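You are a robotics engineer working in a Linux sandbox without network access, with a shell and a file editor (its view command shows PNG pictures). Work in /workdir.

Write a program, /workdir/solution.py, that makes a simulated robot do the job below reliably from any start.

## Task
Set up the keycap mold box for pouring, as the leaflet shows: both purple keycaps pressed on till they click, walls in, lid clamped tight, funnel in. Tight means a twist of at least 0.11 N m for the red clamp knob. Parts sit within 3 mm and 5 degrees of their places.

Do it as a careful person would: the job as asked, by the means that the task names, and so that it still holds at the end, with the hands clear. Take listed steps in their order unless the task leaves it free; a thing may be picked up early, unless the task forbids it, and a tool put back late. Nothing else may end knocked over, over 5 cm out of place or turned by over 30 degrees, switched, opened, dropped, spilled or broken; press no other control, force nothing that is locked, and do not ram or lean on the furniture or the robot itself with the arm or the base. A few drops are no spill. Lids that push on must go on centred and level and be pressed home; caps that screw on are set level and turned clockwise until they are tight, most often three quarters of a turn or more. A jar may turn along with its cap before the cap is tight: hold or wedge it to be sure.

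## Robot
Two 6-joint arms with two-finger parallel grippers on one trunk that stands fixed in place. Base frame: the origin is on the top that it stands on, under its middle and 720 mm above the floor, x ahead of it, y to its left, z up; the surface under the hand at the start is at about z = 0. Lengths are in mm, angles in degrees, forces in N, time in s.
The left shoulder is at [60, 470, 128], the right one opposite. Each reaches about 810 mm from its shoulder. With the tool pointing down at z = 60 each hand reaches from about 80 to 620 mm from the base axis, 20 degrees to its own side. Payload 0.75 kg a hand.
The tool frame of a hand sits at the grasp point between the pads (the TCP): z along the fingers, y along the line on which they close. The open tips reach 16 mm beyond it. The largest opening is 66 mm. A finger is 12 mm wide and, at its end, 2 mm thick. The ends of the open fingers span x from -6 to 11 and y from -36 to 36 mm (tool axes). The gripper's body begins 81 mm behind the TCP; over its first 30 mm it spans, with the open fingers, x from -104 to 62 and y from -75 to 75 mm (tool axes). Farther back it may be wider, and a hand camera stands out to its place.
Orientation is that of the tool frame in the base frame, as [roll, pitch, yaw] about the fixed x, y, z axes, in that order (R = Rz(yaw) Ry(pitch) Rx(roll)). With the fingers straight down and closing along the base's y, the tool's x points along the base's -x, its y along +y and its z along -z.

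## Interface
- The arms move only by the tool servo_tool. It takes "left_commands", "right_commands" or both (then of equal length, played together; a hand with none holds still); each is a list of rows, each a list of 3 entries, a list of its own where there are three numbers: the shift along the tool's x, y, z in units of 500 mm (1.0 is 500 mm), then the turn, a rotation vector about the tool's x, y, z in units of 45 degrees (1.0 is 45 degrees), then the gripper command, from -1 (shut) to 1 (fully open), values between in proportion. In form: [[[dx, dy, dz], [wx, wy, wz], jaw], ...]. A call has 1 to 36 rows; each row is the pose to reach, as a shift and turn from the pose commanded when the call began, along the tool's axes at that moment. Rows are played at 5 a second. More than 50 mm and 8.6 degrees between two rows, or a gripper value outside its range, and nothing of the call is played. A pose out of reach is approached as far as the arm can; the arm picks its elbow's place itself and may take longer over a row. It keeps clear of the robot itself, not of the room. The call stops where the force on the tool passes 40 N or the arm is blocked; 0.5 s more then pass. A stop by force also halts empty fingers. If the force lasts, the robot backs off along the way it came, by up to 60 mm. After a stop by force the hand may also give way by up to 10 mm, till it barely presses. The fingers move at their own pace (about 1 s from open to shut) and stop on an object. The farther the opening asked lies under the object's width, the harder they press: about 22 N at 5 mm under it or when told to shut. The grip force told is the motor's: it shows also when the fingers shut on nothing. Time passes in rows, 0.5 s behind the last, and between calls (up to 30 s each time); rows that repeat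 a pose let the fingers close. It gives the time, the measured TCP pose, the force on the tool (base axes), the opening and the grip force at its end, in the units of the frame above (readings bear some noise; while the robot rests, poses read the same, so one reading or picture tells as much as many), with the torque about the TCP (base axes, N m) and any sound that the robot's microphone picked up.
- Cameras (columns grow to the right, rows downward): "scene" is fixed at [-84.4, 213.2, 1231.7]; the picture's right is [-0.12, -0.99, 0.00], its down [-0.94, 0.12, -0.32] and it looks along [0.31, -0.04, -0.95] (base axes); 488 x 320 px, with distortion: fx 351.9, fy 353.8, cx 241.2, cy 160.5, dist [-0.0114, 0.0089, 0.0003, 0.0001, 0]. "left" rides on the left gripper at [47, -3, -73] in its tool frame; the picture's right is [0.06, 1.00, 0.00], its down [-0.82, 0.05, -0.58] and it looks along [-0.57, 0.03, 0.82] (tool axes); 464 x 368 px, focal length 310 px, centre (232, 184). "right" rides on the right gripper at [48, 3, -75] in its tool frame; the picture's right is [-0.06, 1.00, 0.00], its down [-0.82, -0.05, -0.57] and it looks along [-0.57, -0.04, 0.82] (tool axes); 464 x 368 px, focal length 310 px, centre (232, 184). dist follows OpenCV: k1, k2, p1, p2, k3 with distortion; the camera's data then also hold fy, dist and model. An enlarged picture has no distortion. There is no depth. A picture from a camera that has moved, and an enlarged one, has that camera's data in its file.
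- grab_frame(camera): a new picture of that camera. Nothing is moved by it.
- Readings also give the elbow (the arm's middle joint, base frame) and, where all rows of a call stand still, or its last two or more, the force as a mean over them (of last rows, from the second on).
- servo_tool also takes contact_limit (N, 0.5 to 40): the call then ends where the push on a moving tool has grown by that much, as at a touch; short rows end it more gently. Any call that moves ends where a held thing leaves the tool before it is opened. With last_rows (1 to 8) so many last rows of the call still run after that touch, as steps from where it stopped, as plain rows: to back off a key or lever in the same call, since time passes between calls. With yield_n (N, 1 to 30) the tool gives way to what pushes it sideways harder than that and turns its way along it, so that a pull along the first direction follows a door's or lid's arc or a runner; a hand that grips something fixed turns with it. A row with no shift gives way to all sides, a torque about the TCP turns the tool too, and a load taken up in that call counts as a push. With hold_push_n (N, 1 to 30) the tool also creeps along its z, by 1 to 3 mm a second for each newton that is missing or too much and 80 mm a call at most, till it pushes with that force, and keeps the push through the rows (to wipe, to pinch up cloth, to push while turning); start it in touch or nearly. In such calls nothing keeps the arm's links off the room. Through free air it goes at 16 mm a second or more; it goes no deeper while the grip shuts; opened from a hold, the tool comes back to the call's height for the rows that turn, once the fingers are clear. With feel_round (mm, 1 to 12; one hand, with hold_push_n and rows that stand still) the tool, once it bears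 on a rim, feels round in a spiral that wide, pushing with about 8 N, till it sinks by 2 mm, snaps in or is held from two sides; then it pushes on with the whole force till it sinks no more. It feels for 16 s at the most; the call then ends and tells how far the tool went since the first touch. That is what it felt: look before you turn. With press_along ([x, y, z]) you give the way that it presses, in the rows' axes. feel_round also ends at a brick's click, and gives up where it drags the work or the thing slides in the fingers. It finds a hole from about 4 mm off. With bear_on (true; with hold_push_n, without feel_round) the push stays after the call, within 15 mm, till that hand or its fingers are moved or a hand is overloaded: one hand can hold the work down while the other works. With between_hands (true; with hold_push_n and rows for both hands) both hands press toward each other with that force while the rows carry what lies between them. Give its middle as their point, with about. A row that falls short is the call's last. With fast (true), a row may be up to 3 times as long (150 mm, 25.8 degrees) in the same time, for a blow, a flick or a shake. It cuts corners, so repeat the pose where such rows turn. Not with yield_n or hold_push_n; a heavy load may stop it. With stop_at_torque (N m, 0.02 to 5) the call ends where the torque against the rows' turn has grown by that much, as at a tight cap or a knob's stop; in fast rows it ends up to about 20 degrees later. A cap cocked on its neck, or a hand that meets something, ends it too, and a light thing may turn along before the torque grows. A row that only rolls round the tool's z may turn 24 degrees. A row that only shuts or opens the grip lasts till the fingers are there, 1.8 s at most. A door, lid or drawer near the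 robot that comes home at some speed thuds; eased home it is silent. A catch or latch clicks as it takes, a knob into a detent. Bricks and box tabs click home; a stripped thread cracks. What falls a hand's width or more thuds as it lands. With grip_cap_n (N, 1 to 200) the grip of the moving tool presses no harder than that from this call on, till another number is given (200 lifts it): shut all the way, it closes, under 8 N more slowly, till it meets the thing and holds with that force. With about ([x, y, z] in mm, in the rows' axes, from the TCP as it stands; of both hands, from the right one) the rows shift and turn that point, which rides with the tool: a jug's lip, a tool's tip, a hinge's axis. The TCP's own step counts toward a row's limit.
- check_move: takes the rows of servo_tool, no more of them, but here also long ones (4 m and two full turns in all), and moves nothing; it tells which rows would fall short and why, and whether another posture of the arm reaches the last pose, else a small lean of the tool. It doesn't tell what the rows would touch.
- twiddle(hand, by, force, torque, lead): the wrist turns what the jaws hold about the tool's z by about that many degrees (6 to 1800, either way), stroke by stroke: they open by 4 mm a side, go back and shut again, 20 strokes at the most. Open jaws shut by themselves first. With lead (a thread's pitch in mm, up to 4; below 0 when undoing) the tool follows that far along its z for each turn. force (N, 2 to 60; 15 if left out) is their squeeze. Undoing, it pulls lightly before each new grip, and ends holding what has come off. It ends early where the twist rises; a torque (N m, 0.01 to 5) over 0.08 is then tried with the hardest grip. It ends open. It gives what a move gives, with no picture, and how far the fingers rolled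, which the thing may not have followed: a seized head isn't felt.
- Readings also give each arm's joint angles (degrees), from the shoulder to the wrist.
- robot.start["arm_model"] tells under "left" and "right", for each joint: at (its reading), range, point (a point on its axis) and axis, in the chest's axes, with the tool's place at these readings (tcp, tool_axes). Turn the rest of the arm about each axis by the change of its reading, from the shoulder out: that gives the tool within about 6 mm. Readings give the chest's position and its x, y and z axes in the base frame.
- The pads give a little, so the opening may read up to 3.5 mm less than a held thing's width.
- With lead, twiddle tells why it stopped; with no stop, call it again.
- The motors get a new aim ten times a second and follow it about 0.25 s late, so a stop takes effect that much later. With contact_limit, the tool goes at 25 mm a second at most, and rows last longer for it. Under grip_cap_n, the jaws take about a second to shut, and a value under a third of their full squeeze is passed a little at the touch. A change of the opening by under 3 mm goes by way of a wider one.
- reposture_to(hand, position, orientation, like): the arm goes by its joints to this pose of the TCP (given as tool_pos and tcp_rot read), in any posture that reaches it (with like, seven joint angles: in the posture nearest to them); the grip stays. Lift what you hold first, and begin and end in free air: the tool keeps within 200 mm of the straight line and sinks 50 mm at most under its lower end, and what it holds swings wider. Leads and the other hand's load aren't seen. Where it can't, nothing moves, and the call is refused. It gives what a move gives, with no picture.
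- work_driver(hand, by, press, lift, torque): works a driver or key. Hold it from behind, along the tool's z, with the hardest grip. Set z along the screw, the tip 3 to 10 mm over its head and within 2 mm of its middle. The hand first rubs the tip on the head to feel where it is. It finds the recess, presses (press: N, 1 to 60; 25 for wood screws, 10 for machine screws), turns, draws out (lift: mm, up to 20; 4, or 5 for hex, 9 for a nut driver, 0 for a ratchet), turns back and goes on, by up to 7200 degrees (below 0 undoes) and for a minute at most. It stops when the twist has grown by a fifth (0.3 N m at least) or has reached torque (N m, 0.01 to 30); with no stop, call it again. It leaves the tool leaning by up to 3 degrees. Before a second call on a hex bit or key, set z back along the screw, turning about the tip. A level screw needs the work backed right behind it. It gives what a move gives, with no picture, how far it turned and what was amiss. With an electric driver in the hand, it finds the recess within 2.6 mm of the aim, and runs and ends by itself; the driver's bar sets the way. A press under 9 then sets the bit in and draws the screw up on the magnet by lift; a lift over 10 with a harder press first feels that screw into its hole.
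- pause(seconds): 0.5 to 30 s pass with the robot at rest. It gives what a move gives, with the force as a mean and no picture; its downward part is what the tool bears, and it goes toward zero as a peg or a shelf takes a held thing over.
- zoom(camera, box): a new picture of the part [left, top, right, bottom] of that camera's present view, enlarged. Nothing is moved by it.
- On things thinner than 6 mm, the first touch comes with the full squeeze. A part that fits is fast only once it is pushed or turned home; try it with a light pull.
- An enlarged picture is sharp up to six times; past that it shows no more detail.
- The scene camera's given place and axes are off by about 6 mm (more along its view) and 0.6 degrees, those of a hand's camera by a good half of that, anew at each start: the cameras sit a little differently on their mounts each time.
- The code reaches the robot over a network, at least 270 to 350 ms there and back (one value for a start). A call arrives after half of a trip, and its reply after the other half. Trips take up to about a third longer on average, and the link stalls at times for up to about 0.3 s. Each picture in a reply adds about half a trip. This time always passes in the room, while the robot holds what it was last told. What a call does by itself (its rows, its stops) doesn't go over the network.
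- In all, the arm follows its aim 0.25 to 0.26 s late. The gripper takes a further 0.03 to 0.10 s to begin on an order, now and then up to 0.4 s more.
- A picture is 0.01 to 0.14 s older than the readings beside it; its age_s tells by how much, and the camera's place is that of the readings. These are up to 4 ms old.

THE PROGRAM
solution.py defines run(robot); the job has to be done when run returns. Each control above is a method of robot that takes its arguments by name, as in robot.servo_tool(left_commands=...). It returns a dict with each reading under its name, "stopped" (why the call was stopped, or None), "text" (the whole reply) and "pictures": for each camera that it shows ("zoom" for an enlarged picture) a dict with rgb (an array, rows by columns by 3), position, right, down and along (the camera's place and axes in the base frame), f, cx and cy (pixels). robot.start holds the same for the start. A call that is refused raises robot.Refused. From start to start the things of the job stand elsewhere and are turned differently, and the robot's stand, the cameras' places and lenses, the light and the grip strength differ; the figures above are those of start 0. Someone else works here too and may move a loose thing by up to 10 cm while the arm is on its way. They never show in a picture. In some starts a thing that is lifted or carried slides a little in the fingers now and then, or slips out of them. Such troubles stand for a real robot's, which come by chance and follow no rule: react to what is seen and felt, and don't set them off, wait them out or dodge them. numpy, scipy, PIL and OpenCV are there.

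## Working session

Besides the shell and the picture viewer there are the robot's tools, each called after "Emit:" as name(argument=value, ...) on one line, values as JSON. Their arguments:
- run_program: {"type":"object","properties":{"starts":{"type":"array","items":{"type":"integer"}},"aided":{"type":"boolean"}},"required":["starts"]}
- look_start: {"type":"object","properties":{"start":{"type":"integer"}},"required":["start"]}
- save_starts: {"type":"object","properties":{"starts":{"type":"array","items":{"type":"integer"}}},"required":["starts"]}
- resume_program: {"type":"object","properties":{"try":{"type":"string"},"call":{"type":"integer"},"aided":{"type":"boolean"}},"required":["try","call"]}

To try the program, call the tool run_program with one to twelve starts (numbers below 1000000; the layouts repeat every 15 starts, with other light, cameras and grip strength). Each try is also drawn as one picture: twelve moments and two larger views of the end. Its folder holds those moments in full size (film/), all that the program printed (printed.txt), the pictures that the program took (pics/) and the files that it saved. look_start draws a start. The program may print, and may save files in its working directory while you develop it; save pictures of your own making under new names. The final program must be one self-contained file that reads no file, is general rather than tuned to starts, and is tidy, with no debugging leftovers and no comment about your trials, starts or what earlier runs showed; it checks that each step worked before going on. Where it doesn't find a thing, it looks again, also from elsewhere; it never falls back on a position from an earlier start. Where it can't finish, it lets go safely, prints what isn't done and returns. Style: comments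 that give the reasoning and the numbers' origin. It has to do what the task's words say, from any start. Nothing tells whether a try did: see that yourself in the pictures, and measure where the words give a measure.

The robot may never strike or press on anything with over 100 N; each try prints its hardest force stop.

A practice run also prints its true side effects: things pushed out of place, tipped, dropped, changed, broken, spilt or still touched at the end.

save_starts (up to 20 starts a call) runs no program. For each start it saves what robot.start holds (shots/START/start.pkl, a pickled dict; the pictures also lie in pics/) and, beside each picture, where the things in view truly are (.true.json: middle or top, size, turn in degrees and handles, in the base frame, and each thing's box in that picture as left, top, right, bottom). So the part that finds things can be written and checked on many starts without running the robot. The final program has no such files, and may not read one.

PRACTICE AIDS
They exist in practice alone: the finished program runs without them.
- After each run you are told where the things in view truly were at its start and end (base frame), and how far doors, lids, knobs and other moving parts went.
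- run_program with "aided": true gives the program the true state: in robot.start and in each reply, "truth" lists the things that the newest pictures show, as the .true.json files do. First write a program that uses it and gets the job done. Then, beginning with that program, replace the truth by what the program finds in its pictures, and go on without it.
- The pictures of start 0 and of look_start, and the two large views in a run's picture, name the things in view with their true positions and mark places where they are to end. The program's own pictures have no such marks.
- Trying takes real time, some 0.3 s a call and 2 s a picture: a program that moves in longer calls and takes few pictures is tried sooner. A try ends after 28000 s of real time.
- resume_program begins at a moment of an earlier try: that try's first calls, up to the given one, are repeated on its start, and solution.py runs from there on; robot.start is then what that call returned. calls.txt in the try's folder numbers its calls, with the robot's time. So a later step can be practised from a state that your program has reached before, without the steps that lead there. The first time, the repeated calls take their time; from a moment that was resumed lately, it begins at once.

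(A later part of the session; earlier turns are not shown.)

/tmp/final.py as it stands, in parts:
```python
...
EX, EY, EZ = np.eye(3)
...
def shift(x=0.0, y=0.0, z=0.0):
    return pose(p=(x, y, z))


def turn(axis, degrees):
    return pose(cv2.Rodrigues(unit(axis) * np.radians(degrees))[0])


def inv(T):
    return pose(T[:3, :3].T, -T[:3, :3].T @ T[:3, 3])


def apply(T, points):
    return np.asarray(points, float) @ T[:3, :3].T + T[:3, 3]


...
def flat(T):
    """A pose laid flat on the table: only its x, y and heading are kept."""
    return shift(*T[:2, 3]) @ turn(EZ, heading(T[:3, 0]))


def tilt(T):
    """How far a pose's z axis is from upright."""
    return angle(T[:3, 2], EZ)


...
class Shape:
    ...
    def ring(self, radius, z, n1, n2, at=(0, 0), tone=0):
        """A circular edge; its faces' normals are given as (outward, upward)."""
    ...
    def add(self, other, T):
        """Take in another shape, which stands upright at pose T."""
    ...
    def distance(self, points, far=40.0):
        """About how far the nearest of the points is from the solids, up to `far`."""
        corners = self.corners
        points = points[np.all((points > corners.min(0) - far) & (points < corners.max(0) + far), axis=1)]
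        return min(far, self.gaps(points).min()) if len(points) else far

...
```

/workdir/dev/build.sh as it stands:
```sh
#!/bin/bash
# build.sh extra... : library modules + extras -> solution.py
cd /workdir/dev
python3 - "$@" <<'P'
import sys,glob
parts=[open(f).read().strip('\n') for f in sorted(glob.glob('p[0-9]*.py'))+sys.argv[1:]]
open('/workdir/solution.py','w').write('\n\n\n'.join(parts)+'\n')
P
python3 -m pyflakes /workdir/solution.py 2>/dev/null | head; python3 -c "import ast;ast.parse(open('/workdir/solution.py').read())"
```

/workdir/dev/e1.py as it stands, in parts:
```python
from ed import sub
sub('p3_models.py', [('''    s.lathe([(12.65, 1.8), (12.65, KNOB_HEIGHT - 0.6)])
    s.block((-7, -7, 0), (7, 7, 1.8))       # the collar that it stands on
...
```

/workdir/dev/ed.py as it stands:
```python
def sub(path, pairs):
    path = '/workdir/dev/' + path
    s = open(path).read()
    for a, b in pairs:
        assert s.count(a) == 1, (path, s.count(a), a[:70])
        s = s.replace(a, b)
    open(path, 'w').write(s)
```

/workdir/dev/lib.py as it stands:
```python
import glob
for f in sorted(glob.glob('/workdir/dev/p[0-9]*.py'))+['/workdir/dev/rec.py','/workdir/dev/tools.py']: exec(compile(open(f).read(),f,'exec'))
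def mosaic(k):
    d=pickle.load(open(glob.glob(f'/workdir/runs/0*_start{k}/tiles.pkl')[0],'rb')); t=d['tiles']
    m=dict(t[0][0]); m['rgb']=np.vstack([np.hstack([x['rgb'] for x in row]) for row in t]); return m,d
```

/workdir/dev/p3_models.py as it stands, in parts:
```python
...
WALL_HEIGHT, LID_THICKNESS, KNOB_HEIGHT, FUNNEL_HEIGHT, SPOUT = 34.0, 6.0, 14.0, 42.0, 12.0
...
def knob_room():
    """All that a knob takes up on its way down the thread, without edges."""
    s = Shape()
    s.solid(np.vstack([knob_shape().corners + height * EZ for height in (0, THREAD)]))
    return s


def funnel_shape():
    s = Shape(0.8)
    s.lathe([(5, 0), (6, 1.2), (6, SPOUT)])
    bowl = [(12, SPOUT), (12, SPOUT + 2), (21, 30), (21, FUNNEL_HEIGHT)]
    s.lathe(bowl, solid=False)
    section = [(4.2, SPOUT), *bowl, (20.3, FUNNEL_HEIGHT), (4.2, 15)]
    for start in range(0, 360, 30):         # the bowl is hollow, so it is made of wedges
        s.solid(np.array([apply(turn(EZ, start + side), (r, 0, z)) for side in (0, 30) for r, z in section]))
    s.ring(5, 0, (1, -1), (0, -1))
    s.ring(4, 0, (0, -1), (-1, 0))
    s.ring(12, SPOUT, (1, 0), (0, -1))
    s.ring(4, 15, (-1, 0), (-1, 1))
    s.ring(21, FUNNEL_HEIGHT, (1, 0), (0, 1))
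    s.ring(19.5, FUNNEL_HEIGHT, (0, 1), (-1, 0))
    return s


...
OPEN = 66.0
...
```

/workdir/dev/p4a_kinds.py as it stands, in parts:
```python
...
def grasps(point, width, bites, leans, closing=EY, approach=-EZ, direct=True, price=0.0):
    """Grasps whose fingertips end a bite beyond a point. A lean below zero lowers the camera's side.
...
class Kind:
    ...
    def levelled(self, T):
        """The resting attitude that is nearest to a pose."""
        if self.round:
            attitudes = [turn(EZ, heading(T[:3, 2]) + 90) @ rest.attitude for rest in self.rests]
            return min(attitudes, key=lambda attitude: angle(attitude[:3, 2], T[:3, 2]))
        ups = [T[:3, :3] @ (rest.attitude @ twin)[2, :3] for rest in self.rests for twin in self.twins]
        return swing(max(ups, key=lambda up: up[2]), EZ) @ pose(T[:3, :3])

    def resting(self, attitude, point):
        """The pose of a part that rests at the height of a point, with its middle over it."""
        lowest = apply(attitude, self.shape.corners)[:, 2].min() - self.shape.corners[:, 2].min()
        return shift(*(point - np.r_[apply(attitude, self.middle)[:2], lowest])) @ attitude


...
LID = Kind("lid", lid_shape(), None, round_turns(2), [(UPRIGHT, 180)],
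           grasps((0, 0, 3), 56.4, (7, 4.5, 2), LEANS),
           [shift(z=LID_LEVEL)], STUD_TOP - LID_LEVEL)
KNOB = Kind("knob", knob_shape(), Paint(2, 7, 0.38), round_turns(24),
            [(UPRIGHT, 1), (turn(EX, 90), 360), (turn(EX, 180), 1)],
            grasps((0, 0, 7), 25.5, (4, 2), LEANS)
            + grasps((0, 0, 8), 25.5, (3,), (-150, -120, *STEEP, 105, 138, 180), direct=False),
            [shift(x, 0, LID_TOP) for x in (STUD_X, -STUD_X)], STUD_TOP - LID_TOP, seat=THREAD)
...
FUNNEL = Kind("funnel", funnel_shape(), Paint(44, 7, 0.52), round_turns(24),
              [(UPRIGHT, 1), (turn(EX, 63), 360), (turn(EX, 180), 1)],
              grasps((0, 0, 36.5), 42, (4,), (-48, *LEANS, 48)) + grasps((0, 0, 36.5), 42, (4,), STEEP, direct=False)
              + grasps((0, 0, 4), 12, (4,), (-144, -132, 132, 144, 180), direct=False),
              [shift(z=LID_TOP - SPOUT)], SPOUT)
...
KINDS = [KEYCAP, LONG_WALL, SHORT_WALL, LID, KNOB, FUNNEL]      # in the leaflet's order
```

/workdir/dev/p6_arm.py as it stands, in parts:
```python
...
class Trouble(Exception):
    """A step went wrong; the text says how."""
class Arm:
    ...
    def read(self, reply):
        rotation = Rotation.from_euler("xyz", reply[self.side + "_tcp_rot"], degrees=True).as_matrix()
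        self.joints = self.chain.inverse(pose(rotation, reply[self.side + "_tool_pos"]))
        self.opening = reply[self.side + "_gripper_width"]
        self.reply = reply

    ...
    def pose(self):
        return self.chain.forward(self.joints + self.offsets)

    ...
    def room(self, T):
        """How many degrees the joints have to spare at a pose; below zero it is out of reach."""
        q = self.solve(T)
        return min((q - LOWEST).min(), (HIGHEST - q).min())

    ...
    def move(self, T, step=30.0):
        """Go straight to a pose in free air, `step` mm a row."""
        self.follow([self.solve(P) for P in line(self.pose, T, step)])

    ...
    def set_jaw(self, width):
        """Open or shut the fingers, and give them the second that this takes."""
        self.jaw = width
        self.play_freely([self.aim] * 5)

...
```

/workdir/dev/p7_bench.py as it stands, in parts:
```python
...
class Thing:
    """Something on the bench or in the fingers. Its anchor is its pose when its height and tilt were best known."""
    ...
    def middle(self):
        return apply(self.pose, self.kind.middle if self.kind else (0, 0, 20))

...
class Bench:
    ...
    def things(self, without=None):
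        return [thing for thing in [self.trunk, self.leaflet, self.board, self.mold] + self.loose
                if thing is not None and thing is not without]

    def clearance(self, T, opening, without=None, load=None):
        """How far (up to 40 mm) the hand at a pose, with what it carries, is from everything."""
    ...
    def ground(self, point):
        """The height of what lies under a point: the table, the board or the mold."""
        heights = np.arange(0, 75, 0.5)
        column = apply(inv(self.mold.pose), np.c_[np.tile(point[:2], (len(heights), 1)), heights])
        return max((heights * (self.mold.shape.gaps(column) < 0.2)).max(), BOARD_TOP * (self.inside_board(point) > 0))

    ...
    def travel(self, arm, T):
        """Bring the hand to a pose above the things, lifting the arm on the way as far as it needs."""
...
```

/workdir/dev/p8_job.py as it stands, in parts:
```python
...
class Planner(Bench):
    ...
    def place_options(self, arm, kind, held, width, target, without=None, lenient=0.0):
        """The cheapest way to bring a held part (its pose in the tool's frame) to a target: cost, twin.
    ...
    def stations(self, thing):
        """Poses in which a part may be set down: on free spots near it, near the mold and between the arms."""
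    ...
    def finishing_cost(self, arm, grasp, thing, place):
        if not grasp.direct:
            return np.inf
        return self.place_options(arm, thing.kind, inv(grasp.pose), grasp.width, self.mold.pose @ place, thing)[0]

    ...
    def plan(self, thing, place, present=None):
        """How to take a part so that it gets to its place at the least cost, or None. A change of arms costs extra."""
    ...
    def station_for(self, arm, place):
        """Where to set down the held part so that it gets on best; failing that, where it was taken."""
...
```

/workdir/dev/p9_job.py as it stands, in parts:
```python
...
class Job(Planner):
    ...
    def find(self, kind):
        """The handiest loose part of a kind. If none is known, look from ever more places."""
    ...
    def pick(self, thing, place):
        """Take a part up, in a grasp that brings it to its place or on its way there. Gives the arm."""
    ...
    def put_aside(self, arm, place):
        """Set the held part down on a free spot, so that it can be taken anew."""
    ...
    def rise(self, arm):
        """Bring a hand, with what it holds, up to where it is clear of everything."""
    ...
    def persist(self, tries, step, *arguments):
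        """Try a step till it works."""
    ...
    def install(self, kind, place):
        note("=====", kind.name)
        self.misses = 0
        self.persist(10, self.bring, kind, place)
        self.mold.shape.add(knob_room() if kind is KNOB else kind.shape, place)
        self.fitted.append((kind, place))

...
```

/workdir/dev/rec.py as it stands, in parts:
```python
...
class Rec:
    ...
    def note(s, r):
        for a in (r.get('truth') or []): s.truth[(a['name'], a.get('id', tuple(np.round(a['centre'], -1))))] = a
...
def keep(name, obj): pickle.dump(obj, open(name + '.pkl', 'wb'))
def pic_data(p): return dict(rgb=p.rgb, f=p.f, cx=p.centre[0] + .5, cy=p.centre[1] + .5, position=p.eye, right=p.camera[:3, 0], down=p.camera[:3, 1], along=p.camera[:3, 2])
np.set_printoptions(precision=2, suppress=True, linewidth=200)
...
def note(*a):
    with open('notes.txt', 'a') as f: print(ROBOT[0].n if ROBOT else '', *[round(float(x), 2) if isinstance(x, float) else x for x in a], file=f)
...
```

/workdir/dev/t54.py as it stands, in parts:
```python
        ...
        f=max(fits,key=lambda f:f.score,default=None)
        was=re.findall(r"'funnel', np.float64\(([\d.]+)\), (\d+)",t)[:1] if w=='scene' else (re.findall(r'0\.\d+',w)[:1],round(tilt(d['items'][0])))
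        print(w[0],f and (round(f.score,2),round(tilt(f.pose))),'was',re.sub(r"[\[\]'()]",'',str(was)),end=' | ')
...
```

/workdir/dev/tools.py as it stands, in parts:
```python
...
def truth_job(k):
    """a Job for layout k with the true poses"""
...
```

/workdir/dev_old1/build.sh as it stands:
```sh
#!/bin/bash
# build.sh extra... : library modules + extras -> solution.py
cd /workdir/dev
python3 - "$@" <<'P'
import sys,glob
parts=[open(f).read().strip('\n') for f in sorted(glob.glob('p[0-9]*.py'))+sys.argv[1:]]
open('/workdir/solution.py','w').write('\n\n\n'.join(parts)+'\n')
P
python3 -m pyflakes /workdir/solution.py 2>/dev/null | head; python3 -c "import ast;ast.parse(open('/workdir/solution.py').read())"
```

```bash
cd /workdir/dev; python3 - <<'E'
from ed import sub
sub('p3_models.py',[("""    s.ring(4, 15, (-1, 0), (-1, 1))
""","""    s.ring(4, 15, (-1, 0), (-1, 1))
    s.ring(21, 30, (1, 0), (1, -0.5))
""")])
E
python3 t54.py | sed 's/np.float64//g; s/[()]//g' | head -14 > /tmp/k.txt &
cat > t57.py <<'E'
exec(open('/workdir/dev/lib.py').read())
for L,p in ((1,(328,143,7)),(1,(420,60,0)),(4,(151,148,0)),(11,(154,-190,0)),(14,(131,210,7)),(9,(200,57,7))):
    J=truth_job(L)
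    for k in KINDS[:-1]:
        for pl in k.places: J.mold.shape.add(knob_room() if k is KNOB else k.shape,pl)
    t=Thing(FUNNEL.shape,FUNNEL.resting(turn(EX,180),np.array(p,float)),FUNNEL); J.loose=[t]; J.ways=None
    t0=time.time(); out=[]
    for _ in range(4):
        pl=J.plan(t,FUNNEL.places[0])
        if pl is None: out.append(None); break
        out.append((pl.arm.side[0],round(pl.cost),pl.grasp.width,round(180-tilt(pl.pick))))
        if J.finishing_cost(pl.arm,pl.grasp,t,FUNNEL.places[0])<np.inf: break
        a=pl.arm; J.loose=[]; a.load=Thing(FUNNEL.shape,inv(pl.grasp.pose),FUNNEL); a.grasp=pl.grasp; a.source=t.pose
        S=J.station_for(a,FUNNEL.places[0]); out.append(('->',S[:2,3].round().tolist(),round(tilt(S)),round(180-tilt(S@pl.grasp.pose)))); a.load=None
        m=apply(S,FUNNEL.middle); t=Thing(FUNNEL.shape,FUNNEL.resting(FUNNEL.levelled(S),np.r_[m[:2],J.ground(m)]),FUNNEL); J.loose=[t]
    print(L,p,round(time.time()-t0),out,flush=True)
E
OMP_NUM_THREADS=1 python3 t57.py; wait; cat /tmp/k.txt
```

```text
1 (328, 143, 7) 19 [('r', 24, 12, 48), ('->', [254.0, -26.0], 100, 32), ('l', 2, 42, 51)]
1 (420, 60, 0) 19 [('r', 24, 12, 36), ('->', [254.0, -26.0], 100, 44), ('l', 2, 42, 51)]
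4 (151, 148, 0) 19 [('l', 24, 12, 48), ('->', [257.0, 10.0], 100, 32), ('r', 4, 42, 39)]
11 (154, -190, 0) 13 [('r', 24, 12, 48), ('->', [291.0, -4.0], 100, 32), ('l', 2, 42, 51)]
14 (131, 210, 7) 17 [('l', 24, 12, 48), ('->', [212.0, 49.0], 100, 32), ('l', 6, 42, 15)]
9 (200, 57, 7) 22 [('l', 24, 12, 48), ('->', [203.0, -26.0], 100, 32), ('r', 4, 42, 39)]
750_left [0.43, 64]; 751_zoom [0.72, 179]; 765_left [0.7, 179]; 767_left [0.73, 178, 0.15, 22, 0.15, 17]; 768_zoom [0.74, 178]; 782_left [0.71, 179]; 784_left [0.78, 179]; 785_zoom [0.75, 178]; 802_left [0.71, 179]; 803_zoom [0.57, 179]; 808_zoom [0.74, 178]; 879_left [0.67, 179, 0.13, 6, 0.1, 62]; 880_zoom [0.7, 178]; 896_left [0.73, 179]; 897_zoom [0.72, 179]; 
026_start1002 s 0.72, 65 was 0.73, 64 | f 0.72, 65 was 0.72, 65 | f 0.81, 64 was 0.82, 64 | 
026_start1003 s 0.74, 3 was 0.74, 3 | 
026_start1004 s 0.82, 3 was 0.82, 3 | f 0.86, 0 was 0.86, 0 | 
026_start1005 s 0.8, 3 was 0.79, 2 | f 0.73, 2 was 0.73, 2 | 
026_start1006 s 0.9, 2 was 0.86, 3 | f 0.93, 0 was 0.93, 0 | 
026_start1007 s 0.64, 62 was 0.65, 62 | f 0.59, 61 was 0.6, 62 | f 0.81, 62 was 0.8, 62 | 
026_start1008 s 0.7, 64 was 0.7, 63 | f 0.54, 64 was 0.54, 64 | f 0.85, 65 was 0.86, 65 | 
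026_start1009 s 0.72, 1 was 0.72, 1 | f 0.65, 1 was 0.65, 1 | f 0.82, 1 was 0.82, 1 | 
026_start1010 s 0.86, 3 was 0.87, 9 | 
026_start1011 s 0.72, 3 was 0.72, 3 | f 0.78, 1 was 0.79, 0 | 
026_start1012 s 0.7, 64 was 0.71, 64 | f 0.52, 60 was 0.54, 61 | f 0.85, 63 was 0.85, 63 | 
026_start1014 s 0.89, 3 was 0.89, 3 | f 0.79, 0 was 0.79, 0 | 
028_start2010 s 0.75, 1 was 0.75, 2 | f 0.89, 0 was 0.89, 0 | 
```

```bash
cd /workdir/dev; cat > exp12.py <<'E'
def work(robot):
    J = Job(robot); J.persist(3, J.get_ready)
    rng = np.random.default_rng(int(abs(robot.start['pictures']['scene']['position'][0]) * 100))
    def holder(): return next((a for a in J.arms if a.load is not None), None)
    def get_direct(kind):
        place = kind.places[0]
        for _ in range(5):
            arm = holder() or J.pick(J.find(kind), place)
            if arm.grasp.direct and J.place_options(arm, kind, arm.load.pose, arm.grasp.width, J.mold.pose @ place, lenient=1.5)[1] is not None: return arm
            J.put_aside(arm, place)
        raise Trouble("too many stations")
    def flip():
        place = FUNNEL.places[0]; every = FUNNEL.grasps
        FUNNEL.grasps = [g for g in every if g.width > 20] + grasps((0, 0, 35), 42, (3,), (-105, 105), direct=False)
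        t = J.find(FUNNEL)
        spots = np.unique([s.middle[:2].round(1) for s in J.stations(t)], axis=0)
        goals = [FUNNEL.resting(turn(EZ, y) @ turn(EX, 143), np.r_[p, J.ground(np.r_[p, 0])]) for p in spots for y in range(0, 360, 60)]
        def best(arm, grasp, thing):
            if grasp.pose[2, 2] < 0.2: return np.inf, None, None
            return min(((*J.place_options(arm, FUNNEL, inv(grasp.pose), 42, g, thing), g) for g in goals), key=lambda o: o[0])
        J.finishing_cost = lambda arm, grasp, thing, place: best(arm, grasp, thing)[0]
        try:
            for _ in range(4):
                arm = holder() or J.pick(J.find(FUNNEL), place)
                c, twin, g = best(arm, arm.grasp, None)
                if c < np.inf:
                    J.station_for = lambda arm, place: g @ twin
                    try: J.put_aside(arm, place)
                    finally: del J.station_for
                    return
                J.put_aside(arm, place)
        finally:
            FUNNEL.grasps = every; del J.finishing_cost
    def funnel():
        J.persist(4, flip); note("FLIPPED")
        J.loose = [t for t in J.loose if t.kind is not FUNNEL]
        arm = J.persist(8, get_direct, FUNNEL); note("FUNNEL HELD")
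        T = min((J.board.pose @ shift(263, -60, 21 - SPOUT) @ tw @ inv(arm.load.pose) for tw in FUNNEL.twins), key=lambda T: -arm.room(T))
        J.put_aside(arm, FUNNEL.places[0])
    def drop(kind, near, spread, height, lean, yaw):
        arm = J.persist(4, get_direct, kind)
        for _ in range(600):
            p = near(arm) * (1, 1, 0) + apply(turn(EZ, rng.uniform(0, 360)), rng.uniform(*spread) * EX)
            P = shift(*(p + (0, 0, height))) @ turn(apply(turn(EZ, rng.uniform(0, 360)), EX), lean) @ turn(EZ, rng.uniform(-yaw, yaw)) @ flat(pose(arm.source[:3, :3]))
            T = P @ inv(arm.load.pose)
            low = apply(shift(z=9 - height) @ P, np.vstack([kind.shape.corners * (s, 1, 1) for s in np.linspace(0, 1, 12)]))
            gap = min(o.shape.distance(apply(inv(o.pose), low)) for o in J.things() if o is not J.board)
            if gap > 4 and arm.room(T) > 2 and arm.room(shift(z=70) @ T) > 2 and J.clearance(T, OPEN, load=arm.load) > 3 and p[0] > 120: break
        J.rise(arm); J.travel(arm, shift(z=70) @ T); arm.move(T, 10)
        arm.load = None; arm.set_jaw(OPEN); arm.move(shift(z=80) @ T, 15); note("DROPPED", kind.name, p)
        return arm, T
    def lid():
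        arm, T = drop(LID, lambda arm: arm.source[:3, 3], (35, 100), 26, 0, 35)
        J.loose.append(Thing(LID.shape, arm.source, LID))
        arm = J.persist(8, get_direct, LID); note("LID HELD")
        J.put_aside(arm, LID.places[0])
    def knob():
        arm, T = drop(KNOB, lambda arm: J.mold.middle, (60, 130), 95, 25, 180)
        J.lost = T[:3, 3]; J.tried = [t.middle for t in J.loose if t.kind is KNOB] * 12
        J.install(KNOB, KNOB.places[0])
    for step in (funnel, lid, knob):
        try:
            note("=====", step.__name__); J.tried = []
            step(); print(step.__name__, "ok;", end=" ")
        except Trouble as e:
            print(step.__name__, "FAILED", e, end="; ")
            try: J.persist(2, J.leave)
            except Trouble as e: print("leave", e)
    J.persist(3, J.leave)
E
sed -i '/T = min((J.board.pose @ shift(263/d' exp12.py
./build.sh rec.py exp12.py;  cd /tmp/m1; (OMP_NUM_THREADS=1 timeout 560 python3 /workdir/dev/mock.py 1 > a.txt 2>&1 & OMP_NUM_THREADS=1 timeout 560 python3 /workdir/dev/mock.py 3 > b.txt 2>&1; wait); tail -n 12 a.txt; echo; tail -n 12 b.txt; echo; grep -E "=====|station|pick|FLIP|DROP|HELD|TROUBLE" /tmp/mock1/notes.txt | cut -c1-120
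```

```text
Trying again, as the funnel isn't where it was.
Trying again, as the funnel isn't where it was.
Trying again, as the funnel isn't where it was.
Trying again, as the funnel isn't where it was.
Trying again, as the funnel isn't where it was.
Trying again, as the funnel isn't where it was.
Trying again, as the funnel isn't where it was.
funnel FAILED the funnel isn't where it was; Trying again, as the lid doesn't lie as it seemed.
lid ok; Trying again, as the knob isn't where it was.
knob ok; 
time 100
long wall [234.2 -57.   17. ] short wall [143.1 -69.8  17. ] long wall [226.6  -2.5  17. ] short wall [135.4 -15.3  17. ] lid [-178.5  -60.7   12.4] funnel [-209.1    1.    29.4] keycap [208.4 -88.9   7.4] knob [68.3  0.5 66.7] keycap [  66.1 -182.6    0.4] knob [ 48.9 -72.2  93.9] 
Trying again, as the fingers didn't close on the funnel as they should.
Trying again, as the fingers didn't close on the funnel as they should.
Trying again, as the funnel doesn't lie as it seemed.
Trying again, as the funnel isn't where it was.
Trying again, as the funnel isn't where it was.
Trying again, as the funnel isn't where it was.
Trying again, as the funnel isn't where it was.
funnel FAILED the funnel isn't where it was; lid ok; Trying again, as the knob isn't where it was.
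knob ok; 
time 88
long wall [159. 284.  19.] short wall [159. 192.  19.] long wall [104. 284.  19.] short wall [104. 192.  19.] lid [ 165.7 -108.    14. ] funnel [  38.7 -127.2   31.4] keycap [ 66.  390.    2.4] knob [67.7 -0.4 66.8] keycap [-42.  298.    2.4] knob [-48.2 -61.4  95.4] 
45 ===== funnel
52 pick funnel left 17.4 score 0.75 lean 11.98 tilt 0.02 height -0.04 [-0.33 -0.37 -0.02  0.   -0.02  2.09]
63 station [196.47 -66.77  12.24] 63.0 False
89 pick funnel right 3.6 score 0.91 lean 42.05 tilt 62.95 height 0.65 [-0.05 -0.15  0.41  0.06 -0.1  -0.25]
100 station [223.64 -51.08  53.18] 143.0 False
117 FLIPPED
133 TROUBLE the funnel isn't where it was
149 TROUBLE the funnel isn't where it was
168 TROUBLE the funnel isn't where it was
188 TROUBLE the funnel isn't where it was
208 TROUBLE the funnel isn't where it was
229 TROUBLE the funnel isn't where it was
252 TROUBLE the funnel isn't where it was
269 TROUBLE the funnel isn't where it was
270 ===== lid
276 pick lid left 1.0 score 0.99 lean 11.83 tilt 0.17 height 8.11 [ 0.21 -0.46  0.77  0.21  0.02  0.09]
291 DROPPED lid [279.09 -35.72   0.  ]
301 pick lid left 4.4 score 0.99 lean 0.54 tilt 0.54 height 18.24 [-3.22  2.99 10.43 -0.31  0.46  2.83]
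301 TROUBLE the lid doesn't lie as it seemed
310 pick lid right 4.1 score 1.0 lean 23.18 tilt 1.18 height 16.52 [ 0.46 -1.    1.34  0.16  0.04 -0.01]
320 LID HELD
320 station [277.77 -34.78  25.08] 1.18 True
339 ===== knob
346 pick knob left 0.2 score 1.0 lean 0.06 tilt 0.06 height 0.09 [ 0.39 -0.23  0.02 -0.08 -0.01 -6.17]
361 DROPPED knob [324.65 187.7    0.  ]
361 ===== knob
377 TROUBLE the knob isn't where it was
383 pick knob left 0.3 score 1.0 lean 0.07 tilt 0.07 height 0.07 [ 0.1   0.62 -4.77 -2.62 -4.51  1.51]
```

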